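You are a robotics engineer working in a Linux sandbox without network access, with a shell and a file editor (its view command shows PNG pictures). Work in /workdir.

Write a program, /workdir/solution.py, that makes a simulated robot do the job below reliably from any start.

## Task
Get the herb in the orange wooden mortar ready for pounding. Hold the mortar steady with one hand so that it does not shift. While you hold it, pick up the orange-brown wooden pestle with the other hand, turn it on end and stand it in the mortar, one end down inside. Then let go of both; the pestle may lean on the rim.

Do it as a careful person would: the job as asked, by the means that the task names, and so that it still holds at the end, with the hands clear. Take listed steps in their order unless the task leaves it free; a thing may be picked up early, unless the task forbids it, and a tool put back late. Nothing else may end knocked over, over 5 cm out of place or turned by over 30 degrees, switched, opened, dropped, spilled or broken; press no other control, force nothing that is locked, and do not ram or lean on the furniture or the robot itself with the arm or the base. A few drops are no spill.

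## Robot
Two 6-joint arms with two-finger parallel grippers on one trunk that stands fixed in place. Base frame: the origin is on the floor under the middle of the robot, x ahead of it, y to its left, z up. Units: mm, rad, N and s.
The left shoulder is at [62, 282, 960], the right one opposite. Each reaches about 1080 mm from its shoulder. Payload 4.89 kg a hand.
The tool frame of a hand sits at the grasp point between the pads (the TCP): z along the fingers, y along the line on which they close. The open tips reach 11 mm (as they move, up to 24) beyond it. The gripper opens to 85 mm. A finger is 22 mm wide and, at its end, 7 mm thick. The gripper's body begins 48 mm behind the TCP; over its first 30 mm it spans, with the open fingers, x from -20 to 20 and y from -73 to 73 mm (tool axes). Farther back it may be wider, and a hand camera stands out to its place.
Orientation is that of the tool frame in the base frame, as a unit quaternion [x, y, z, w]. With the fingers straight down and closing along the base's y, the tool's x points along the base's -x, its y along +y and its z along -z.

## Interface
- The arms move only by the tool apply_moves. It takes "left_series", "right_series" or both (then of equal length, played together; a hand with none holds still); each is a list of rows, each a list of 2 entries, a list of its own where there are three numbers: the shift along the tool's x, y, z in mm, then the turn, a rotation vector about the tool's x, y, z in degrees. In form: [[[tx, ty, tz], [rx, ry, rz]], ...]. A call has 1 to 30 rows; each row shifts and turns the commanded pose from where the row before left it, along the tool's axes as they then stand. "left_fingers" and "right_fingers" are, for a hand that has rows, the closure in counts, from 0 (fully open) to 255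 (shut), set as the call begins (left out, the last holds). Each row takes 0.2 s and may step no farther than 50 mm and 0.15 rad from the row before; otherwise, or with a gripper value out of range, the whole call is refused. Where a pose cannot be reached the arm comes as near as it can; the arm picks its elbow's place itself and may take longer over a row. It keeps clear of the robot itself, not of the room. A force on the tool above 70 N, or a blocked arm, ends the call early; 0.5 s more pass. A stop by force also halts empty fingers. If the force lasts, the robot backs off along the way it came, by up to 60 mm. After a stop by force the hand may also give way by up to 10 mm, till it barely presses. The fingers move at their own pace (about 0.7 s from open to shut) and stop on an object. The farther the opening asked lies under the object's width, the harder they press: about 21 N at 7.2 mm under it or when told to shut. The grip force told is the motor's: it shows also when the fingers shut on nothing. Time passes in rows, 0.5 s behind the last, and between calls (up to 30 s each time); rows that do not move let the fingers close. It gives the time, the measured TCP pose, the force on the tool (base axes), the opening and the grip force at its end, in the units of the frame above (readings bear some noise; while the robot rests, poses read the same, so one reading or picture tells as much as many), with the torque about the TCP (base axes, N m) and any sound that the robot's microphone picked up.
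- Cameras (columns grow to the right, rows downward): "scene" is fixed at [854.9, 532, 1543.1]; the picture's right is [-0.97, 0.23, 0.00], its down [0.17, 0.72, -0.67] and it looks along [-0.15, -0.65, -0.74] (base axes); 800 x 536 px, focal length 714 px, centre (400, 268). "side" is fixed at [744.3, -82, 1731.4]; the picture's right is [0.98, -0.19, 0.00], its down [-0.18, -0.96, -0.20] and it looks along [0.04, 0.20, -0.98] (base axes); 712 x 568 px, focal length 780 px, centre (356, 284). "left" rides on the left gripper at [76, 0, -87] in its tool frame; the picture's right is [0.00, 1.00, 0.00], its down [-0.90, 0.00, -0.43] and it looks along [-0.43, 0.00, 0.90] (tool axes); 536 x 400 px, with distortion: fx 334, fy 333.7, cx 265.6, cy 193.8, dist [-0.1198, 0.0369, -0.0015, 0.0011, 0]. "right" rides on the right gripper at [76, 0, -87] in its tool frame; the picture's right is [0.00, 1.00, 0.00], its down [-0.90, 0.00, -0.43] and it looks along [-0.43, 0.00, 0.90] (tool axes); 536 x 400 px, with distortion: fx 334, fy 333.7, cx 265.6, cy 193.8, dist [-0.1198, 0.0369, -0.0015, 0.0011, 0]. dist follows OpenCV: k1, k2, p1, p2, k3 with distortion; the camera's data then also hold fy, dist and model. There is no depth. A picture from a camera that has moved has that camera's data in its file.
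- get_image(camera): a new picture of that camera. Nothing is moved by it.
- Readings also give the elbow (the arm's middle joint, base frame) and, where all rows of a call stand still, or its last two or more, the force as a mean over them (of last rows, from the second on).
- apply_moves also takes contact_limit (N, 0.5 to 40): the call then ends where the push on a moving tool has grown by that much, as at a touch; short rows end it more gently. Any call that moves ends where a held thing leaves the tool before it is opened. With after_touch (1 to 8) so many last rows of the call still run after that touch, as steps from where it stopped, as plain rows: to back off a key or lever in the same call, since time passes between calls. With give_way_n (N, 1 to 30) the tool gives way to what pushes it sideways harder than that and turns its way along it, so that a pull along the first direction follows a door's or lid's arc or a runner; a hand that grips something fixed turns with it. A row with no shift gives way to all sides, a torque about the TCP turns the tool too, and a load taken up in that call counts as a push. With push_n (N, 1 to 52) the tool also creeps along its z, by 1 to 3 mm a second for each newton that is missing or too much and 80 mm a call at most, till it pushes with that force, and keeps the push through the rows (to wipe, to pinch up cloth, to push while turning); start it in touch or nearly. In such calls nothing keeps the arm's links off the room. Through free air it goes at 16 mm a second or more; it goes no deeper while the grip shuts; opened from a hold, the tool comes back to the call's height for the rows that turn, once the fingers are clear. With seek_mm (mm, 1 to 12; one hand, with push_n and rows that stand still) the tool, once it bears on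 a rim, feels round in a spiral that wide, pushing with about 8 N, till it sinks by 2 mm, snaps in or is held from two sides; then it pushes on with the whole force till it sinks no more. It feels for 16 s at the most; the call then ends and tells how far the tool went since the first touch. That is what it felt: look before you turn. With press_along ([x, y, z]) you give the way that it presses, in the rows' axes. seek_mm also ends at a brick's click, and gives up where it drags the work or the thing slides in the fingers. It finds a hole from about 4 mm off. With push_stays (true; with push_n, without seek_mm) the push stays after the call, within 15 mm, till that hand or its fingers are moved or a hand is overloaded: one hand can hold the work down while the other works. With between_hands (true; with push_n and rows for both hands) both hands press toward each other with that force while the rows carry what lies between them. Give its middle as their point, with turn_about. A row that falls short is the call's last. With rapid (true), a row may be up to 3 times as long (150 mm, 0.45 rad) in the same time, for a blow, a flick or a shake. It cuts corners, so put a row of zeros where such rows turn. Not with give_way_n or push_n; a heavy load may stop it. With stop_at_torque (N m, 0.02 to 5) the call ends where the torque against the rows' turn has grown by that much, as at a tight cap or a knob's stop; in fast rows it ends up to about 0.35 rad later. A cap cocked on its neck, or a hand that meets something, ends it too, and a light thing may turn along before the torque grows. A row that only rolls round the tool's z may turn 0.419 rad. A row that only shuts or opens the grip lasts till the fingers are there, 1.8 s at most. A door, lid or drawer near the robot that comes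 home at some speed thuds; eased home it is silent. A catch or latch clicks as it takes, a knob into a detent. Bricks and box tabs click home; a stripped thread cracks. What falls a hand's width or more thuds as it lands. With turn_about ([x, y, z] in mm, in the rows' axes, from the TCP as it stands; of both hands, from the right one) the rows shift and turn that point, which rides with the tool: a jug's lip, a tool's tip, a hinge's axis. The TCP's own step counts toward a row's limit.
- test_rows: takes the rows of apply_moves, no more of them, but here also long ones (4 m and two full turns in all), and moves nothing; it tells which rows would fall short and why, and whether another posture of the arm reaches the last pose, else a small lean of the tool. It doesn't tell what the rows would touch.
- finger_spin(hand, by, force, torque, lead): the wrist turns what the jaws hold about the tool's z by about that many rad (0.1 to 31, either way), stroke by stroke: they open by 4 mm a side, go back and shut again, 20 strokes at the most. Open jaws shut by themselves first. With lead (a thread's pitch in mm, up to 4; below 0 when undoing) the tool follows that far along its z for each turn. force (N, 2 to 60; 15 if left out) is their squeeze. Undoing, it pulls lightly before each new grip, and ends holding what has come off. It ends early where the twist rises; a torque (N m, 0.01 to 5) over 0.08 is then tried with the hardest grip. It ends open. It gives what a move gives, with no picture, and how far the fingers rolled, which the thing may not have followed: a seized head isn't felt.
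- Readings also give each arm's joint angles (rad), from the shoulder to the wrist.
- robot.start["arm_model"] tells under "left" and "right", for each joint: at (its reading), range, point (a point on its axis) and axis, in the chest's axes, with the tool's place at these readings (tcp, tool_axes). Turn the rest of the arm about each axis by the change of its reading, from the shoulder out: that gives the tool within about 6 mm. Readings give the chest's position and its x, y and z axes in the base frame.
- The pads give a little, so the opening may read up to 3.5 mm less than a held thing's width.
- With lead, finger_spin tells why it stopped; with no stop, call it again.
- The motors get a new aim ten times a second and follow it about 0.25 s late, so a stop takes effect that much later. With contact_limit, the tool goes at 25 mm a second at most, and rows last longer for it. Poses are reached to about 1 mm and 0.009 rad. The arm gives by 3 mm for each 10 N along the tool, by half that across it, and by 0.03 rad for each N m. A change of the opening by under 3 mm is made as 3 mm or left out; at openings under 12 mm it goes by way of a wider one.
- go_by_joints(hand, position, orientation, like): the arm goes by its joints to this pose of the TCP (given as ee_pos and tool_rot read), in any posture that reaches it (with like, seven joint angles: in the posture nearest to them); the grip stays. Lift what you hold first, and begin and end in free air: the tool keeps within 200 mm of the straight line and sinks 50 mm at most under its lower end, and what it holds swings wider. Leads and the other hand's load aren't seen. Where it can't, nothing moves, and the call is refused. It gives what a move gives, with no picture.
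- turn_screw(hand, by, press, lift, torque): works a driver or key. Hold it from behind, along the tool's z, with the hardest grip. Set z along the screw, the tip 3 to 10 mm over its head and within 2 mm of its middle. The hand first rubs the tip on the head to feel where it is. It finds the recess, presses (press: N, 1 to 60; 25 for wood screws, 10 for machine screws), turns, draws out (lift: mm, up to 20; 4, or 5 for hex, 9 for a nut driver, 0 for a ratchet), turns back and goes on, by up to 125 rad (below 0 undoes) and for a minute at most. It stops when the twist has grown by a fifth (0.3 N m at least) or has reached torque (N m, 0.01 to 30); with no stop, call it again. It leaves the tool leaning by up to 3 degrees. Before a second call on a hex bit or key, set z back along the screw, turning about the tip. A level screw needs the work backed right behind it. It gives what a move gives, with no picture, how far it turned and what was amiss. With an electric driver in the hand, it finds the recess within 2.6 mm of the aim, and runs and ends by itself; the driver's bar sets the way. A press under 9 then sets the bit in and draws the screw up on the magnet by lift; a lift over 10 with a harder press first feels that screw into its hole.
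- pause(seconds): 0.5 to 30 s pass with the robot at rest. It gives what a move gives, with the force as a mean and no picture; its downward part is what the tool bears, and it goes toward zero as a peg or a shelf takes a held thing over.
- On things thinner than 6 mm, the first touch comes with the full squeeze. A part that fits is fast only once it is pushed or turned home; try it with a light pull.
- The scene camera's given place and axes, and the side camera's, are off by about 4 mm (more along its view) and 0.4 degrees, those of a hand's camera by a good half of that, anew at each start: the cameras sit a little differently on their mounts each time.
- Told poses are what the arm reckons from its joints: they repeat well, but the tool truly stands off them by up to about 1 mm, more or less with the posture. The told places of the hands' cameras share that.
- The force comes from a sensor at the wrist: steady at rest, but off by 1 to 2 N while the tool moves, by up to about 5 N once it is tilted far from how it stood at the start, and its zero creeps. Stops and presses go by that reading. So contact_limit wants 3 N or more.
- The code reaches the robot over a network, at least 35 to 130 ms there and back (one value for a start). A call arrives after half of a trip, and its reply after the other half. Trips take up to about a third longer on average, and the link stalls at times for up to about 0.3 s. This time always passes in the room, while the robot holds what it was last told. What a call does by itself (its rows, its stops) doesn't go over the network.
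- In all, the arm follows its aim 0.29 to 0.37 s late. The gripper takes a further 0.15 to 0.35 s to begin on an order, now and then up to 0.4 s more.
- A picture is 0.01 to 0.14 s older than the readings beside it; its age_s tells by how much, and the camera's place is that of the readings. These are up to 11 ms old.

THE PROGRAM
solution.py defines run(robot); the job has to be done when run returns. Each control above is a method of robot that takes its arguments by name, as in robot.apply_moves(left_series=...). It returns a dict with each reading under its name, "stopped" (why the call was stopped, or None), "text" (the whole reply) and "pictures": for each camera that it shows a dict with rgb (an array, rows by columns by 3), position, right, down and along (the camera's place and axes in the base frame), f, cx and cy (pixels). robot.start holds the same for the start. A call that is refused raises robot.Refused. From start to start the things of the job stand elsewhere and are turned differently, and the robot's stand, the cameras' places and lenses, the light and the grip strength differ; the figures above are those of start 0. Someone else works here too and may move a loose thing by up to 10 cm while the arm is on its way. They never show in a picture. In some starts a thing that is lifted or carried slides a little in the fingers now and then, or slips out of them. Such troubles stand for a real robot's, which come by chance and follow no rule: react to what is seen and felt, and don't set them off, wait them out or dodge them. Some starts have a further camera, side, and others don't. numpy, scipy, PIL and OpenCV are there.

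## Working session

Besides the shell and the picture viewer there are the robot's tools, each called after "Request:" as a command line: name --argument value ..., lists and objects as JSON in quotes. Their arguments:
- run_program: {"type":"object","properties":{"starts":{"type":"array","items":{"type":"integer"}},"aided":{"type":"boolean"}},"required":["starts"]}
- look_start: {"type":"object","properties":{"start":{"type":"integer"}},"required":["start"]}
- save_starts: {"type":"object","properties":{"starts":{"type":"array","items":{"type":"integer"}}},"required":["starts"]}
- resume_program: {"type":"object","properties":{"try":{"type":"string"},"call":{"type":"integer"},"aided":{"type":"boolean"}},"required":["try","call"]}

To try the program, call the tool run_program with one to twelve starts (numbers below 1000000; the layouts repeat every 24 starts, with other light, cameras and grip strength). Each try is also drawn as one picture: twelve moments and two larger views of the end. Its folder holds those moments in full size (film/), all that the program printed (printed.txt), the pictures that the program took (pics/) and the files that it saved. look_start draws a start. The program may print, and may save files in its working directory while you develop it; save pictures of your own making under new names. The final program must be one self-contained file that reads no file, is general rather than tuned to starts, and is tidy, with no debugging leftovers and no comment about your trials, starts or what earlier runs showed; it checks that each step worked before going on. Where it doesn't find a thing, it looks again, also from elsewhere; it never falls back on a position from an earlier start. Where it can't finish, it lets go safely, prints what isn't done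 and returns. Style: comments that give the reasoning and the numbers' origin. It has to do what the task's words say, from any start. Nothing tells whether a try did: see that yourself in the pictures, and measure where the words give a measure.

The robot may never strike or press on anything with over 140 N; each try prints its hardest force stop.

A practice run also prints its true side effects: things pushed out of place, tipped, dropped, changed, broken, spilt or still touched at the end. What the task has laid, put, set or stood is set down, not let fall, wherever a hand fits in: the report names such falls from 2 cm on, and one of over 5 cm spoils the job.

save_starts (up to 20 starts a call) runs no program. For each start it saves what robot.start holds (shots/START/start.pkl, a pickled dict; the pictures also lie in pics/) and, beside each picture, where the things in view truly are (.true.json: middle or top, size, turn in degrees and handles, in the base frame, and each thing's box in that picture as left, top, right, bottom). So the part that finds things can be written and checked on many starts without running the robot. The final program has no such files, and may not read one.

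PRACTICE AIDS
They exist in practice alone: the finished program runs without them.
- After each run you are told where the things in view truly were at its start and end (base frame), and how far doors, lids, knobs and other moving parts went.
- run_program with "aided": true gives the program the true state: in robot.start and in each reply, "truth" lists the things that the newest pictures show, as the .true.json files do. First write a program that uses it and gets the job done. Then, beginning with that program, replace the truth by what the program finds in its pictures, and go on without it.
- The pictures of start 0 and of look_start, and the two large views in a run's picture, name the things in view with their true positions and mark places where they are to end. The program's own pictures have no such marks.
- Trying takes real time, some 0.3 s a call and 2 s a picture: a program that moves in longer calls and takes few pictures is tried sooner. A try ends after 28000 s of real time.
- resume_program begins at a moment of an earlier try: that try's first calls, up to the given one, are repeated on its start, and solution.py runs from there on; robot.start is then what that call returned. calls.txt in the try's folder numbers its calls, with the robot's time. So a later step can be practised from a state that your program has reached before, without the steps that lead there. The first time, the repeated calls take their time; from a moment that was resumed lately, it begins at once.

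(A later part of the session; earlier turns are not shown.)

Request:
run_program --starts '[3,46,47,48,49,50,51,52,53,54,55,56]' --aided true

```text
start 3: the program ran to its end; ended at 75 s after 40 calls; force stops 0; side effects: none; picture: runs/010_start3/film.png
truly, at the start (base frame, mm): wooden mortar middle [896.0, -74.0, 805.0], turned -90.0 degrees; wooden pestle middle [913.0, 127.0, 766.0], turned 16.0 degrees; mortar top [896.0, -74.0, 776.0], turned -90.0 degrees; sealer plug middle [625.0, -179.0, 654.0], turned 0.0 degrees; leaf bucket middle [993.0, -390.0, 758.0], turned -90.0 degrees
truly, at the end (base frame, mm): wooden mortar middle [895.0, -74.0, 805.0], turned -90.0 degrees; wooden pestle middle [907.0, -42.0, 871.0], turned -109.0 degrees; mortar top [895.0, -74.0, 776.0], turned -90.0 degrees; sealer power key middle [968.0, -152.0, 770.0], slid to -0.0 (shut 0.0, open 2.0); sealed sachet middle [1015.0, 265.0, 796.0], turned -94.0 degrees; sealed sachet middle [1014.0, 269.0, 797.0], turned -94.0 degrees; sealed sachet middle [1016.0, 273.0, 796.0], turned -94.0 degrees; heat sealer middle [998.0, -131.0, 760.0], turned 24.0 degrees; sealed sachet middle [1016.0, 277.0, 797.0], turned -94.0 degrees; sealed sachet middle [1016.0, 282.0, 797.0], turned -94.0 degrees; sealed sachet middle [1013.0, 287.0, 797.0], turned -94.0 degrees; sealed sachet middle [1014.0, 291.0, 796.0], turned -94.0 degrees; sealed sachet middle [1013.0, 295.0, 797.0], turned -94.0 degrees; sealer jaw middle [1006.0, -100.0, 760.0], turned to 14.7 degrees (shut 15.0, open 0.0); sealed sachet middle [1013.0, 299.0, 796.0], turned -94.0 degrees; sealed sachet middle [1015.0, 304.0, 797.0], turned -94.0 degrees
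truly, parts that move: scale tare key slides from 0 (shut) to 1 (open) mm: -0 at the start, -0 to -0 on the way, -0 at the end; sealer jaw turns from 15 (shut) to 0 (open) degrees: 14.7 at the start, 14.7 to 14.7 on the way, 14.7 at the end; scale power key slides from 0 (shut) to 1 (open) mm: -0 at the start, -0 to -0 on the way, -0 at the end; sealer power key slides from 0 (shut) to 2 (open) mm: -0 at the start, -0 to -0 on the way, -0 at the end
Done: the pestle stands in the mortar and both hands are clear.

start 46: the program ran to its end; ended at 77 s after 40 calls; force stops 0; side effects: none; picture: runs/010_start46/film.png
truly, at the start (base frame, mm): wooden mortar middle [946.0, -124.0, 805.0], turned -90.0 degrees; wooden pestle middle [963.0, 77.0, 766.0], turned 16.0 degrees; mortar top [946.0, -124.0, 776.0], turned -90.0 degrees
truly, at the end (base frame, mm): wooden mortar middle [945.0, -124.0, 805.0], turned -90.0 degrees; wooden pestle middle [934.0, -92.0, 870.0], turned -74.0 degrees; mortar top [945.0, -124.0, 776.0], turned -90.0 degrees; sealer power key middle [1018.0, -202.0, 770.0], slid to -0.0 (shut 0.0, open 2.0); heat sealer middle [1048.0, -181.0, 760.0], turned 24.0 degrees; sealer jaw middle [1056.0, -150.0, 760.0], turned to 14.7 degrees (shut 15.0, open 0.0); sealed sachet middle [1065.0, 215.0, 796.0], turned -94.0 degrees; sealed sachet middle [1064.0, 219.0, 797.0], turned -94.0 degrees; sealed sachet middle [1066.0, 223.0, 796.0], turned -94.0 degrees; scale tare key middle [1047.0, -101.0, 762.0], slid to -0.0 (shut 0.0, open 1.0); sealed sachet middle [1066.0, 227.0, 797.0], turned -94.0 degrees; sealed sachet middle [1063.0, 237.0, 797.0], turned -94.0 degrees; sealed sachet middle [1066.0, 232.0,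 797.0], turned -94.0 degrees; sealed sachet middle [1064.0, 241.0, 796.0], turned -94.0 degrees; sealed sachet middle [1063.0, 245.0, 797.0], turned -94.0 degrees; sealed sachet middle [1063.0, 249.0, 796.0], turned -94.0 degrees
truly, parts that move: scale tare key slides from 0 (shut) to 1 (open) mm: -0 at the start, -0 to -0 on the way, -0 at the end; sealer jaw turns from 15 (shut) to 0 (open) degrees: 14.7 at the start, 14.7 to 14.7 on the way, 14.7 at the end; scale power key slides from 0 (shut) to 1 (open) mm: -0 at the start, -0 to -0 on the way, -0 at the end; sealer power key slides from 0 (shut) to 2 (open) mm: -0 at the start, -0 to -0 on the way, -0 at the end
The pestle has slid by 14 mm in the fingers.
Done: the pestle stands in the mortar and both hands are clear.

start 47: the program ran to its end; ended at 80 s after 40 calls; force stops 0; side effects: none; picture: runs/010_start47/film.png
truly, at the start (base frame, mm): wooden mortar middle [946.0, -124.0, 805.0], turned -90.0 degrees; wooden pestle middle [963.0, 77.0, 766.0], turned 16.0 degrees; mortar top [946.0, -124.0, 776.0], turned -90.0 degrees; sealer plug middle [675.0, -229.0, 654.0], turned 0.0 degrees
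truly, at the end (base frame, mm): wooden mortar middle [945.0, -124.0, 805.0], turned -89.0 degrees; wooden pestle middle [939.0, -90.0, 871.0], turned -83.0 degrees; mortar top [945.0, -124.0, 776.0], turned -89.0 degrees; sealer power key middle [1018.0, -202.0, 770.0], slid to -0.0 (shut 0.0, open 2.0); heat sealer middle [1048.0, -181.0, 760.0], turned 24.0 degrees; sealer jaw middle [1056.0, -150.0, 760.0], turned to 14.7 degrees (shut 15.0, open 0.0); scale tare key middle [1047.0, -101.0, 762.0], slid to -0.0 (shut 0.0, open 1.0); sealed sachet middle [1064.0, 219.0, 797.0], turned -94.0 degrees; sealed sachet middle [1066.0, 223.0, 796.0], turned -94.0 degrees; scale power key middle [1042.0, -65.0, 762.0], slid to -0.0 (shut 0.0, open 1.0); sealed sachet middle [1066.0, 227.0, 797.0], turned -94.0 degrees; sealed sachet middle [1063.0, 237.0, 797.0], turned -94.0 degrees; sealed sachet middle [1066.0, 232.0, 797.0], turned -94.0 degrees; sealed sachet middle [1064.0, 241.0, 796.0], turned -94.0 degrees; sealed sachet middle [1063.0, 245.0, 797.0], turned -94.0 degrees; sealed sachet middle [1063.0, 249.0, 796.0], turned -94.0 degrees
truly, parts that move: sealer power key slides from 0 (shut) to 2 (open) mm: -0 at the start, -0 to -0 on the way, -0 at the end; scale tare key slides from 0 (shut) to 1 (open) mm: -0 at the start, -0 to -0 on the way, -0 at the end; sealer jaw turns from 15 (shut) to 0 (open) degrees: 14.7 at the start, 14.7 to 14.7 on the way, 14.7 at the end; scale power key slides from 0 (shut) to 1 (open) mm: -0 at the start, -0 to -0 on the way, -0 at the end
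The pestle has slid by 18 mm in the fingers.
Done: the pestle stands in the mortar and both hands are clear.

start 48: the program ran to its end; ended at 102 s after 52 calls; force stops 0; side effects: none; picture: runs/010_start48/film.png
truly, at the start (base frame, mm): wooden mortar middle [896.0, -74.0, 805.0], turned -90.0 degrees; wooden pestle middle [913.0, 127.0, 766.0], turned 16.0 degrees; mortar top [896.0, -74.0, 776.0], turned -90.0 degrees; sealer plug middle [625.0, -179.0, 654.0], turned 0.0 degrees; sealer power key middle [968.0, -152.0, 770.0], slid to -0.0 (shut 0.0, open 2.0)
truly, at the end (base frame, mm): wooden mortar middle [896.0, -75.0, 805.0], turned -90.0 degrees; wooden pestle middle [891.0, -49.0, 858.0], turned -94.0 degrees; mortar top [896.0, -75.0, 776.0], turned -90.0 degrees; sealer power key middle [968.0, -152.0, 770.0], slid to -0.0 (shut 0.0, open 2.0); sealed sachet middle [1014.0, 269.0, 797.0], turned -94.0 degrees; heat sealer middle [998.0, -131.0, 760.0], turned 24.0 degrees; sealed sachet middle [1016.0, 273.0, 796.0], turned -94.0 degrees; sealed sachet middle [1016.0, 277.0, 797.0], turned -94.0 degrees; sealed sachet middle [1013.0, 287.0, 797.0], turned -94.0 degrees; sealed sachet middle [1016.0, 282.0, 797.0], turned -94.0 degrees; sealer jaw middle [1006.0, -100.0, 760.0], turned to 14.7 degrees (shut 15.0, open 0.0); sealed sachet middle [1014.0, 291.0, 796.0], turned -94.0 degrees; sealed sachet middle [1013.0, 295.0, 797.0], turned -94.0 degrees; sealed sachet middle [1013.0, 299.0, 796.0], turned -94.0 degrees; sealed sachet middle [1015.0, 304.0, 797.0], turned -94.0 degrees; scale tare key middle [997.0, -51.0, 762.0], slid to -0.0 (shut 0.0, open 1.0)
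truly, parts that move: sealer power key slides from 0 (shut) to 2 (open) mm: -0 at the start, -0 to -0 on the way, -0 at the end; scale tare key slides from 0 (shut) to 1 (open) mm: -0 at the start, -0 to -0 on the way, -0 at the end; sealer jaw turns from 15 (shut) to 0 (open) degrees: 14.7 at the start, 14.7 to 14.7 on the way, 14.7 at the end; scale power key slides from 0 (shut) to 1 (open) mm: -0 at the start, -0 to -0 on the way, -0 at the end
Setback: the left hand was stopped in row 4 (left hand): the held thing left the tool; the commanded pose is now the measured one.
Done: the pestle stands in the mortar and both hands are clear.

start 49: the program ran to its end; ended at 81 s after 40 calls; force stops 0; side effects: none; picture: runs/010_start49/film.png
truly, at the start (base frame, mm): wooden mortar middle [896.0, -124.0, 805.0], turned -90.0 degrees; wooden pestle middle [913.0, 77.0, 766.0], turned 16.0 degrees; mortar top [896.0, -124.0, 776.0], turned -90.0 degrees; sealer power key middle [968.0, -202.0, 770.0], slid to -0.0 (shut 0.0, open 2.0); sealer plug middle [625.0, -229.0, 654.0], turned 0.0 degrees; heat sealer middle [998.0, -181.0, 760.0], turned 24.0 degrees; leaf bucket middle [993.0, -440.0, 758.0], turned -90.0 degrees; sealer jaw middle [1006.0, -150.0, 760.0], turned to 14.7 degrees (shut 15.0, open 0.0); scale tare key middle [997.0, -101.0, 762.0], slid to -0.0 (shut 0.0, open 1.0); scale power key middle [992.0, -65.0, 762.0], slid to -0.0 (shut 0.0, open 1.0); pocket scale middle [1018.0, -80.0, 757.0], turned -83.0 degrees
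truly, at the end (base frame, mm): wooden mortar middle [895.0, -124.0, 805.0], turned -89.0 degrees; wooden pestle middle [899.0, -90.0, 869.0], turned -110.0 degrees; mortar top [895.0, -124.0, 776.0], turned -89.0 degrees; sealer power key middle [968.0, -202.0, 770.0], slid to -0.0 (shut 0.0, open 2.0); sealed sachet middle [1015.0, 215.0, 796.0], turned -94.0 degrees; sealed sachet middle [1014.0, 219.0, 797.0], turned -94.0 degrees; sealed sachet middle [1016.0, 223.0, 796.0], turned -94.0 degrees; sealed sachet middle [1016.0, 227.0, 797.0], turned -94.0 degrees; sealed sachet middle [1016.0, 232.0, 797.0], turned -94.0 degrees; sealed sachet middle [1013.0, 237.0, 797.0], turned -94.0 degrees; sealed sachet middle [1014.0, 241.0, 796.0], turned -94.0 degrees; sealed sachet middle [1013.0, 245.0, 797.0], turned -94.0 degrees; sealed sachet middle [1013.0, 249.0, 796.0], turned -94.0 degrees; heat sealer middle [998.0, -181.0, 760.0], turned 24.0 degrees; sealed sachet middle [1015.0, 254.0, 797.0], turned -94.0 degrees; sealed sachet middle [1014.0, 258.0, 796.0], turned -94.0 degrees
truly, parts that move: sealer power key slides from 0 (shut) to 2 (open) mm: -0 at the start, -0 to -0 on the way, -0 at the end; sealer jaw turns from 15 (shut) to 0 (open) degrees: 14.7 at the start, 14.7 to 14.7 on the way, 14.7 at the end; scale tare key slides from 0 (shut) to 1 (open) mm: -0 at the start, -0 to -0 on the way, -0 at the end; scale power key slides from 0 (shut) to 1 (open) mm: -0 at the start, -0 to -0 on the way, -0 at the end
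Done: the pestle stands in the mortar and both hands are clear.

start 50: the program ran to its end; ended at 109 s after 55 calls; force stops 0; side effects: none; picture: runs/010_start50/film.png
truly, at the start (base frame, mm): wooden mortar middle [946.0, -124.0, 805.0], turned -90.0 degrees; wooden pestle middle [963.0, 77.0, 766.0], turned 16.0 degrees; mortar top [946.0, -124.0, 776.0], turned -90.0 degrees; sealer plug middle [675.0, -229.0, 654.0], turned 0.0 degrees
truly, at the end (base frame, mm): wooden mortar middle [946.0, -125.0, 805.0], turned -91.0 degrees; wooden pestle middle [949.0, -90.0, 871.0], turned -99.0 degrees; mortar top [946.0, -125.0, 776.0], turned -91.0 degrees; sealer power key middle [1018.0, -202.0, 770.0], slid to -0.0 (shut 0.0, open 2.0); heat sealer middle [1048.0, -181.0, 760.0], turned 24.0 degrees; sealer jaw middle [1056.0, -150.0, 760.0], turned to 14.7 degrees (shut 15.0, open 0.0); scale tare key middle [1047.0, -101.0, 762.0], slid to -0.0 (shut 0.0, open 1.0); sealed sachet middle [1065.0, 215.0, 796.0], turned -94.0 degrees; sealed sachet middle [1064.0, 219.0, 797.0], turned -94.0 degrees; sealed sachet middle [1066.0, 223.0, 796.0], turned -94.0 degrees; sealed sachet middle [1066.0, 227.0, 797.0], turned -94.0 degrees; sealed sachet middle [1063.0, 237.0, 797.0], turned -94.0 degrees; sealed sachet middle [1066.0, 232.0, 797.0], turned -94.0 degrees; sealed sachet middle [1064.0, 241.0, 796.0], turned -94.0 degrees; scale power key middle [1042.0, -65.0, 762.0], slid to -0.0 (shut 0.0, open 1.0); sealed sachet middle [1063.0, 245.0, 797.0], turned -94.0 degrees
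truly, parts that move: scale tare key slides from 0 (shut) to 1 (open) mm: -0 at the start, -0 to -0 on the way, -0 at the end; sealer jaw turns from 15 (shut) to 0 (open) degrees: 14.7 at the start, 14.7 to 14.7 on the way, 14.7 at the end; scale power key slides from 0 (shut) to 1 (open) mm: -0 at the start, -0 to -0 on the way, -0 at the end; sealer power key slides from 0 (shut) to 2 (open) mm: -0 at the start, -0 to -0 on the way, -0 at the end
Setback: the left hand was stopped in row 4 (left hand): the held thing left the tool; the commanded pose is now the measured one.
The pestle has slid by 10 mm in the fingers.
Done: the pestle stands in the mortar and both hands are clear.

start 51: the program ran to its end; ended at 76 s after 40 calls; force stops 0; side effects: none; picture: runs/010_start51/film.png
truly, at the start (base frame, mm): wooden mortar middle [896.0, -74.0, 805.0], turned -90.0 degrees; wooden pestle middle [913.0, 127.0, 766.0], turned 16.0 degrees; mortar top [896.0, -74.0, 776.0], turned -90.0 degrees; sealer plug middle [625.0, -179.0, 654.0], turned 0.0 degrees; spare plastic liner sheet middle [865.0, 521.0, 749.0], its own corners [[755.0, 606.0, 749.0], [755.0, 436.0, 749.0], [975.0, 436.0, 750.0], [975.0, 606.0, 749.0]], 100% lying open
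truly, at the end (base frame, mm): wooden mortar middle [900.0, -71.0, 805.0], turned -95.0 degrees; wooden pestle middle [904.0, -36.0, 872.0], turned -104.0 degrees; mortar top [900.0, -71.0, 776.0], turned -95.0 degrees; sealer power key middle [968.0, -152.0, 770.0], slid to -0.0 (shut 0.0, open 2.0); heat sealer middle [998.0, -131.0, 760.0], turned 24.0 degrees; sealer jaw middle [1006.0, -100.0, 760.0], turned to 14.7 degrees (shut 15.0, open 0.0); scale tare key middle [997.0, -51.0, 762.0], slid to -0.0 (shut 0.0, open 1.0); sealed sachet middle [1015.0, 265.0, 796.0], turned -94.0 degrees; sealed sachet middle [1014.0, 269.0, 797.0], turned -94.0 degrees; sealed sachet middle [1016.0, 273.0, 796.0], turned -94.0 degrees; sealed sachet middle [1016.0, 277.0, 797.0], turned -94.0 degrees; sealed sachet middle [1013.0, 287.0, 797.0], turned -94.0 degrees; sealed sachet middle [1016.0, 282.0, 797.0], turned -94.0 degrees; sealed sachet middle [1014.0, 291.0, 796.0], turned -94.0 degrees; sealed sachet middle [1013.0, 295.0, 797.0], turned -94.0 degrees; scale power key middle [992.0, -15.0, 762.0], slid to -0.0 (shut 0.0, open 1.0)
truly, parts that move: sealer power key slides from 0 (shut) to 2 (open) mm: -0 at the start, -0 to -0 on the way, -0 at the end; scale tare key slides from 0 (shut) to 1 (open) mm: -0 at the start, -0 to -0 on the way, -0 at the end; sealer jaw turns from 15 (shut) to 0 (open) degrees: 14.7 at the start, 14.7 to 14.7 on the way, 14.7 at the end; scale power key slides from 0 (shut) to 1 (open) mm: -0 at the start, -0 to -0 on the way, -0 at the end
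The pestle has slid by 17 mm in the fingers.
Done: the pestle stands in the mortar and both hands are clear.

start 52: the program ran to its end; ended at 162 s after 83 calls; force stops 0; side effects: none; picture: runs/010_start52/film.png
truly, at the start (base frame, mm): wooden mortar middle [896.0, -124.0, 805.0], turned -90.0 degrees; wooden pestle middle [913.0, 77.0, 766.0], turned 16.0 degrees; mortar top [896.0, -124.0, 776.0], turned -90.0 degrees; sealer plug middle [625.0, -229.0, 654.0], turned 0.0 degrees
truly, at the end (base frame, mm): wooden mortar middle [895.0, -126.0, 805.0], turned -89.0 degrees; wooden pestle middle [905.0, -93.0, 871.0], turned -123.0 degrees; mortar top [895.0, -126.0, 776.0], turned -89.0 degrees; sealer power key middle [968.0, -202.0, 770.0], slid to -0.0 (shut 0.0, open 2.0); sealed sachet middle [1014.0, 219.0, 797.0], turned -94.0 degrees; heat sealer middle [998.0, -181.0, 760.0], turned 24.0 degrees; sealed sachet middle [1016.0, 223.0, 796.0], turned -94.0 degrees; sealed sachet middle [1016.0, 227.0, 797.0], turned -94.0 degrees; sealed sachet middle [1016.0, 232.0, 797.0], turned -94.0 degrees; sealed sachet middle [1013.0, 237.0, 797.0], turned -94.0 degrees; sealer jaw middle [1006.0, -150.0, 760.0], turned to 14.7 degrees (shut 15.0, open 0.0); sealed sachet middle [1014.0, 241.0, 796.0], turned -94.0 degrees; sealed sachet middle [1013.0, 245.0, 797.0], turned -94.0 degrees; sealed sachet middle [1013.0, 249.0, 796.0], turned -94.0 degrees; sealed sachet middle [1015.0, 254.0, 797.0], turned -94.0 degrees; scale tare key middle [997.0, -101.0, 762.0], slid to -0.0 (shut 0.0, open 1.0)
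truly, parts that move: sealer power key slides from 0 (shut) to 2 (open) mm: -0 at the start, -0 to -0 on the way, -0 at the end; scale tare key slides from 0 (shut) to 1 (open) mm: -0 at the start, -0 to -0 on the way, -0 at the end; sealer jaw turns from 15 (shut) to 0 (open) degrees: 14.7 at the start, 14.7 to 14.7 on the way, 14.7 at the end; scale power key slides from 0 (shut) to 1 (open) mm: -0 at the start, -0 to -0 on the way, -0 at the end
Setback: the left hand was stopped in row 4 (left hand): the held thing left the tool; the commanded pose is now the measured one.
Setback: the left hand was stopped in row 1 (left hand): the held thing left the tool; the commanded pose is now the measured one.
Setback: the left hand was stopped in row 5 (left hand): the held thing left the tool; the commanded pose is now the measured one.
Setback: the pestle is not where it was.
Done: the pestle stands in the mortar and both hands are clear.

start 53: the program ran to its end; ended at 82 s after 40 calls; force stops 0; side effects: none; picture: runs/010_start53/film.png
truly, at the start (base frame, mm): wooden mortar middle [946.0, -124.0, 805.0], turned -90.0 degrees; wooden pestle middle [963.0, 77.0, 766.0], turned 16.0 degrees; mortar top [946.0, -124.0, 776.0], turned -90.0 degrees; sealer plug middle [675.0, -229.0, 654.0], turned 0.0 degrees
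truly, at the end (base frame, mm): wooden mortar middle [947.0, -124.0, 805.0], turned -92.0 degrees; wooden pestle middle [951.0, -90.0, 872.0], turned -101.0 degrees; mortar top [947.0, -124.0, 776.0], turned -92.0 degrees; sealer power key middle [1018.0, -202.0, 770.0], slid to -0.0 (shut 0.0, open 2.0); heat sealer middle [1048.0, -181.0, 760.0], turned 24.0 degrees; sealer jaw middle [1056.0, -150.0, 760.0], turned to 14.7 degrees (shut 15.0, open 0.0); scale tare key middle [1047.0, -101.0, 762.0], slid to -0.0 (shut 0.0, open 1.0); sealed sachet middle [1065.0, 215.0, 796.0], turned -94.0 degrees; sealed sachet middle [1064.0, 219.0, 797.0], turned -94.0 degrees; sealed sachet middle [1066.0, 223.0, 796.0], turned -94.0 degrees; sealed sachet middle [1066.0, 227.0, 797.0], turned -94.0 degrees; sealed sachet middle [1063.0, 237.0, 797.0], turned -94.0 degrees; sealed sachet middle [1066.0, 232.0, 797.0], turned -94.0 degrees; scale power key middle [1042.0, -65.0, 762.0], slid to -0.0 (shut 0.0, open 1.0); sealed sachet middle [1064.0, 241.0, 796.0], turned -94.0 degrees; sealed sachet middle [1063.0, 245.0, 797.0], turned -94.0 degrees
truly, parts that move: sealer jaw turns from 15 (shut) to 0 (open) degrees: 14.7 at the start, 14.7 to 14.7 on the way, 14.7 at the end; sealer power key slides from 0 (shut) to 2 (open) mm: -0 at the start, -0 to -0 on the way, -0 at the end; scale tare key slides from 0 (shut) to 1 (open) mm: -0 at the start, -0 to -0 on the way, -0 at the end; scale power key slides from 0 (shut) to 1 (open) mm: -0 at the start, -0 to -0 on the way, -0 at the end
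The pestle has slid by 11 mm in the fingers.
Done: the pestle stands in the mortar and both hands are clear.

start 54: the program ran to its end; ended at 75 s after 40 calls; force stops 0; side effects: none; picture: runs/010_start54/film.png
truly, at the start (base frame, mm): wooden mortar middle [896.0, -74.0, 805.0], turned -90.0 degrees; wooden pestle middle [913.0, 127.0, 766.0], turned 16.0 degrees; mortar top [896.0, -74.0, 776.0], turned -90.0 degrees; sealer plug middle [625.0, -179.0, 654.0], turned 0.0 degrees
truly, at the end (base frame, mm): wooden mortar middle [895.0, -76.0, 805.0], turned -89.0 degrees; wooden pestle middle [906.0, -43.0, 871.0], turned -113.0 degrees; mortar top [895.0, -76.0, 776.0], turned -89.0 degrees; sealer power key middle [968.0, -152.0, 770.0], slid to -0.0 (shut 0.0, open 2.0); sealed sachet middle [1015.0, 265.0, 796.0], turned -94.0 degrees; sealed sachet middle [1014.0, 269.0, 797.0], turned -94.0 degrees; heat sealer middle [998.0, -131.0, 760.0], turned 24.0 degrees; sealed sachet middle [1016.0, 273.0, 796.0], turned -94.0 degrees; sealed sachet middle [1016.0, 277.0, 797.0], turned -94.0 degrees; sealed sachet middle [1016.0, 282.0, 797.0], turned -94.0 degrees; sealed sachet middle [1013.0, 287.0, 797.0], turned -94.0 degrees; sealer jaw middle [1006.0, -99.0, 760.0], turned to 14.7 degrees (shut 15.0, open 0.0); sealed sachet middle [1014.0, 291.0, 796.0], turned -94.0 degrees; sealed sachet middle [1013.0, 296.0, 797.0], turned -94.0 degrees; sealed sachet middle [1013.0, 299.0, 796.0], turned -94.0 degrees; sealed sachet middle [1015.0, 304.0, 797.0], turned -94.0 degrees
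truly, parts that move: sealer power key slides from 0 (shut) to 2 (open) mm: -0 at the start, -0 to -0 on the way, -0 at the end; scale tare key slides from 0 (shut) to 1 (open) mm: -0 at the start, -0 to -0 on the way, -0 at the end; sealer jaw turns from 15 (shut) to 0 (open) degrees: 14.7 at the start, 14.7 to 14.7 on the way, 14.7 at the end; scale power key slides from 0 (shut) to 1 (open) mm: -0 at the start, -0 to -0 on the way, -0 at the end
Done: the pestle stands in the mortar and both hands are clear.

start 55: the program ran to its end; ended at 77 s after 40 calls; force stops 0; side effects: none; picture: runs/010_start55/film.png
truly, at the start (base frame, mm): wooden mortar middle [896.0, -124.0, 805.0], turned -90.0 degrees; wooden pestle middle [913.0, 77.0, 766.0], turned 16.0 degrees; mortar top [896.0, -124.0, 776.0], turned -90.0 degrees
truly, at the end (base frame, mm): wooden mortar middle [896.0, -123.0, 805.0], turned -92.0 degrees; wooden pestle middle [909.0, -91.0, 871.0], turned -119.0 degrees; mortar top [896.0, -123.0, 776.0], turned -92.0 degrees; sealer power key middle [968.0, -202.0, 770.0], slid to -0.0 (shut 0.0, open 2.0); sealed sachet middle [1015.0, 215.0, 796.0], turned -94.0 degrees; sealed sachet middle [1014.0, 219.0, 797.0], turned -94.0 degrees; sealed sachet middle [1016.0, 223.0, 796.0], turned -94.0 degrees; sealed sachet middle [1016.0, 227.0, 797.0], turned -94.0 degrees; sealed sachet middle [1016.0, 232.0, 797.0], turned -94.0 degrees; sealed sachet middle [1013.0, 237.0, 797.0], turned -94.0 degrees; sealed sachet middle [1014.0, 241.0, 796.0], turned -94.0 degrees; sealed sachet middle [1013.0, 245.0, 797.0], turned -94.0 degrees; sealed sachet middle [1013.0, 249.0, 796.0], turned -94.0 degrees; sealed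 sachet middle [1015.0, 254.0, 797.0], turned -94.0 degrees; heat sealer middle [998.0, -181.0, 760.0], turned 24.0 degrees; sealed sachet middle [1014.0, 258.0, 796.0], turned -94.0 degrees
truly, parts that move: scale tare key slides from 0 (shut) to 1 (open) mm: -0 at the start, -0 to -0 on the way, -0 at the end; sealer jaw turns from 15 (shut) to 0 (open) degrees: 14.7 at the start, 14.7 to 14.7 on the way, 14.7 at the end; scale power key slides from 0 (shut) to 1 (open) mm: -0 at the start, -0 to -0 on the way, -0 at the end; sealer power key slides from 0 (shut) to 2 (open) mm: -0 at the start, -0 to -0 on the way, -0 at the end
Done: the pestle stands in the mortar and both hands are clear.

start 56: the program ran to its end; ended at 79 s after 40 calls; force stops 0; side effects: none; picture: runs/010_start56/film.png
truly, at the start (base frame, mm): wooden mortar middle [946.0, -124.0, 805.0], turned -90.0 degrees; wooden pestle middle [963.0, 77.0, 766.0], turned 16.0 degrees; mortar top [946.0, -124.0, 776.0], turned -90.0 degrees; sealer plug middle [675.0, -229.0, 654.0], turned 0.0 degrees
truly, at the end (base frame, mm): wooden mortar middle [947.0, -123.0, 805.0], turned -92.0 degrees; wooden pestle middle [958.0, -91.0, 871.0], turned -116.0 degrees; mortar top [947.0, -123.0, 776.0], turned -92.0 degrees; sealer power key middle [1018.0, -202.0, 770.0], slid to -0.0 (shut 0.0, open 2.0); heat sealer middle [1048.0, -181.0, 760.0], turned 24.0 degrees; sealer jaw middle [1056.0, -150.0, 760.0], turned to 14.7 degrees (shut 15.0, open 0.0); scale tare key middle [1047.0, -101.0, 762.0], slid to -0.0 (shut 0.0, open 1.0); scale power key middle [1042.0, -65.0, 762.0], slid to -0.0 (shut 0.0, open 1.0); sealed sachet middle [1065.0, 215.0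, 796.0], turned -94.0 degrees; sealed sachet middle [1064.0, 219.0, 797.0], turned -94.0 degrees; sealed sachet middle [1066.0, 223.0, 796.0], turned -94.0 degrees; sealed sachet middle [1066.0, 227.0, 797.0], turned -94.0 degrees; sealed sachet middle [1066.0, 232.0, 797.0], turned -94.0 degrees; sealed sachet middle [1063.0, 237.0, 797.0], turned -94.0 degrees; pocket scale middle [1068.0, -80.0, 757.0], turned -83.0 degrees; sealed sachet middle [1064.0, 241.0, 796.0], turned -94.0 degrees
truly, parts that move: scale tare key slides from 0 (shut) to 1 (open) mm: -0 at the start, -0 to -0 on the way, -0 at the end; sealer jaw turns from 15 (shut) to 0 (open) degrees: 14.7 at the start, 14.7 to 14.7 on the way, 14.7 at the end; scale power key slides from 0 (shut) to 1 (open) mm: -0 at the start, -0 to -0 on the way, -0 at the end; sealer power key slides from 0 (shut) to 2 (open) mm: -0 at the start, -0 to -0 on the way, -0 at the end
Done: the pestle stands in the mortar and both hands are clear.
```

```bash
cd /workdir; ls; wc -l src/*.py; cat src/a_head.py src/b_arm.py
```

```text
dev
pics
runs
shots
solution.py
src
start0
  115 src/a_head.py
  116 src/b_arm.py
  238 src/c_see.py
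  131 src/d_plan.py
  365 src/e_job.py
  965 total
"""Stand the pestle in the mortar while the other hand holds the mortar.

The mortar is wider than the jaws open, so one hand pinches its wall at the rim.
That hand comes in slanted, along the wall, which keeps the mouth free. The other
hand takes the pestle near one end, slanted too (this adds the reach that the far
side of the table needs), turns it on end, lowers it until it feels the mortar's
floor and leans it on the rim, away from the holding hand. Then both let go.

Both things are found by colour and then located by fitting their outlines. The fixed
cameras only say where to look: every grip is aimed from the gripping hand's own camera.
Units are mm, N and degrees; vectors are in the base frame unless said otherwise.
"""
import itertools
from collections import namedtuple

import cv2
import numpy as np
from scipy.linalg import block_diag
from scipy.ndimage import gaussian_filter1d, map_coordinates
from scipy.spatial.transform import Rotation

UP = TOOL_Z = np.array([0.0, 0.0, 1.0])
HANDS = ("left", "right")

# The mortar, measured in close pictures. Its place is the middle of its mouth.
MORTAR_HEIGHT = 111.0
MORTAR_RADIUS = 61.4
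MOUTH_RADIUS = 48.6
MORTAR_DEPTH = 85.0
LIP_ROUNDING = 4.0

# The pestle, measured likewise: radius against the distance from its middle. Its axis
# points to the thicker end, the one to pound with.
PESTLE_PROFILE = np.array([
    (-98, 0), (-97.3, 6.5), (-96, 10.5), (-92.5, 14.6), (-89, 15.6), (-70, 15.8), (-58, 15.5),
    (-44, 15.0), (-34, 15.8), (-22, 16.7), (-12, 16.4), (-5, 15.4), (-0.5, 16.6),
    (5, 15.2), (14, 15.8), (26, 16.7), (44, 17.4), (68, 17.5), (80, 17.0), (87, 16.5),
    (91, 15.7), (94.5, 14), (97, 11), (98, 7), (98.3, 0)])
PESTLE_HALF = 98.0
PESTLE_RADIUS = 16.5
FOOT = PESTLE_HALF - PESTLE_RADIUS  # from the middle to the centre of a rounded end

# A common table height. The search starts from it; the fits then find the true height.
USUAL_TABLE = 750.0


# ---------------------------------------------------------------- geometry

def dot(a, b):
    return np.sum(a * b, axis=-1, keepdims=True)


def norm(v):
    return np.linalg.norm(v, axis=-1)


def unit(v):
    return v / np.maximum(norm(v), 1e-9)[..., None]


def across(v, axis):
    """The part of v at right angles to a unit axis."""
    return v - axis * dot(v, axis)


def level(heading):
    """The level unit vector with this heading (0 ahead, 90 to the left)."""
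    a = np.radians(heading)
    return np.stack([np.cos(a), np.sin(a), np.zeros_like(a)], -1)


def heading_of(v):
    return np.degrees(np.arctan2(v[..., 1], v[..., 0]))


def swing(a, b, angle):
    """Unit vector a, turned by the angle toward b, which is at right angles to it."""
    angle = np.radians(angle)[..., None]
    return np.cos(angle) * a + np.sin(angle) * b


def angle_between(a, b):
    return np.degrees(np.arccos(np.clip(dot(a, b)[..., 0], -1, 1)))


def frame(z, x):
    """Axes (as columns) with this z, and with x as near to the given one as can be."""
    x = unit(across(x, z))
    return np.stack([x, np.cross(z, x), np.broadcast_to(z, x.shape)], -1)


def rotate(axes, v):
    return (axes @ v[..., None])[..., 0]


Pose = namedtuple("Pose", "p axes")


def raised(pose, rise):
    return Pose(pose.p + rise * UP, pose.axes)


def backed(pose, distance):
    """The pose drawn back along the fingers."""
    return Pose(pose.p - distance * pose.axes[..., 2], pose.axes)


def ramp(x, low, high):
    return np.clip((x - low) / (high - low), 0, 1)


def grid(*values):
    """All combinations of the values, one array for each argument."""
    return np.array(list(itertools.product(*values)), float).T


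# ---------------------------------------------------------------- the arms' shape

Posture = namedtuple("Posture", "wrist knuckle forearm_end elbow link squareness slack")
Balls = namedtuple("Balls", "centres radii")


class Arm:
    """Closed-form posture of one arm (elbow up, as it starts), for many poses at once."""

    def __init__(self, start, hand):
        model = start["arm_model"][hand]
        chest, axes = np.array(start["chest position"]), np.array(start["chest axes"])
        joint = chest + np.array(model["point"]) @ axes
        tcp = chest + np.array(model["tcp"]) @ axes
        normal, link = np.array(model["axis"])[[1, 5]] @ axes
        self.shoulder = np.append(joint[0, :2], joint[1, 2])
        self.upper = norm(across(joint[3] - joint[1], normal))
        self.fore = norm(across(joint[4] - joint[3], normal))
        self.offset = (joint[5] - self.shoulder) @ normal
        self.link = abs((tcp - joint[5]) @ link)
        self.hand = (tcp - joint[5]) @ (np.array(model["tool_axes"][2]) @ axes)
        self.roll_limit = np.degrees(model["range"][6][1])
        self.inward = np.sign(self.offset)  # sense of a turn toward the other arm

    def posture(self, p, z):
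        wrist = p - self.hand * z
        out = across(wrist - self.shoulder, UP)
        plane = heading_of(out) - np.degrees(np.arcsin(np.clip(self.offset / norm(out), -1, 1)))
        normal = level(plane + 90)
        link = np.cross(z, normal)
        knuckle = wrist - self.link * unit(link)
        end = knuckle - self.offset * normal
        span, way = norm(end - self.shoulder)[..., None], unit(end - self.shoulder)
        along = np.minimum((span ** 2 + self.upper ** 2 - self.fore ** 2) / (2 * span), self.upper)
        rise = np.sqrt(np.maximum(self.upper ** 2 - along ** 2, 0))
        elbow = self.shoulder + along * way + rise * np.cross(way, normal)
        # Squareness falls to 0 where the wrist is singular, slack where the arm is stretched.
        squareness = np.degrees(np.arcsin(np.minimum(norm(link), 1)))
        return Posture(wrist, knuckle, end, elbow, unit(link), squareness,
                       self.upper + self.fore - span[..., 0])

    def roll(self, p, axes):
        """The last joint's angle, about the tool's z."""
        link = self.posture(p, axes[..., 2]).link
        return np.degrees(np.arctan2(dot(link, axes[..., 1]), -dot(link, axes[..., 0])))[..., 0]

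    def within_reach(self, pose):
        """The pose, drawn in toward the shoulder if it would stretch the arm."""
        short = max(15 - self.posture(pose.p, pose.axes[:, 2]).slack, 0)
        return Pose(pose.p - 1.1 * short * unit(across(pose.p - self.shoulder, UP)), pose.axes)

    def between(self, pose0, pose1, steps):
        """Poses on a straight line. The last joint turns evenly, so never through its stop."""
        (p0, axes0), (p1, axes1) = pose0, pose1
        u = np.linspace(0, 1, steps + 1)
        p = p0 + u[:, None] * (p1 - p0)
        z = unit(axes0[:, 2] + u[:, None] * (axes1[:, 2] - axes0[:, 2]))
        roll0, roll1 = self.roll(p0, axes0), self.roll(p1, axes1)
        x = -self.posture(p, z).link
        return p, frame(z, swing(x, np.cross(z, x), roll0 + u * (roll1 - roll0)))

    FINGER_BALLS = 24  # so many of the balls, the first ones, make up the fingers
    TIP_BALLS = 8      # and so many of these the pads

    def balls(self, p, axes, opening):
        """Balls that cover the hand, the wrist and half the forearm.

        Sizes are from the gripper's description and from pictures of the arm. The fingers
        swing on links, so the tips draw back as they open.
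        """
        half, k, back = opening / 2, opening / 85, tip_reach(0) - tip_reach(opening)
        finger = [(5, half + 3, 18 - back, 7), (5, half + 5, -back, 8),
                  (7, half + 12, -18 - back, 9), (7, half + 24, -28 - back, 9),
                  (8, half / 2 + 40, -46 - 18 * k, 11), (7, 55 + 7 * k, -64 - 23 * k, 10)]
        body = [(0, 0, -68, 24), (0, 0, -108, 42), (0, 0, -150, 42), (0, 0, -195, 44),
                (-52, 0, -100, 28), (55, 0, -115, 12), (82, 0, -99, 21)]
        hand = np.array([(i * x, j * y, z, r) for x, y, z, r in finger
                         for i in (1, -1) for j in (1, -1)] + body)
        wrist, knuckle, end, elbow = self.posture(p, axes[..., 2])[:4]
        arm = np.stack([wrist, (wrist + knuckle) / 2, knuckle, (knuckle + end) / 2, end,
                        0.8 * end + 0.2 * elbow, 0.6 * end + 0.4 * elbow], -2)
        centres = p[..., None, :] + hand[:, :3] @ np.swapaxes(axes, -1, -2)
        return Balls(np.concatenate([centres, arm], -2),
                     np.append(hand[:, 3], [58, 45, 58, 45, 58, 45, 45]))


def tip_reach(opening):
    """How far the fingertips reach beyond the TCP: 11 mm open, 24 mm shut, on an arc."""
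    return 24 - 13 * (opening / 85) ** 2


def without(balls, count):
    return Balls(balls.centres[..., count:, :], balls.radii[count:])


def pestle_balls(middle, axis):
    along = np.linspace(-1, 1, 11)[:, None] * (PESTLE_HALF - PESTLE_RADIUS)
    return Balls(middle[..., None, :] + along * axis[..., None, :], np.full(11, PESTLE_RADIUS + 1))


def gap(a, b):
    spans = norm(a.centres[..., :, None, :] - b.centres[..., None, :, :])
    return (spans - a.radii[:, None] - b.radii).min((-1, -2))


def gap_to_mortar(balls, mouth):
    aside = norm(across(balls.centres - mouth, UP)) - MORTAR_RADIUS
    above = balls.centres[..., 2] - mouth[2]
    outside = np.hypot(np.maximum(aside, 0), np.maximum(above, 0))
    return (outside + np.minimum(np.maximum(aside, above), 0) - balls.radii).min(-1)


def lowest(balls):
    return (balls.centres[..., 2] - balls.radii).min(-1)
```

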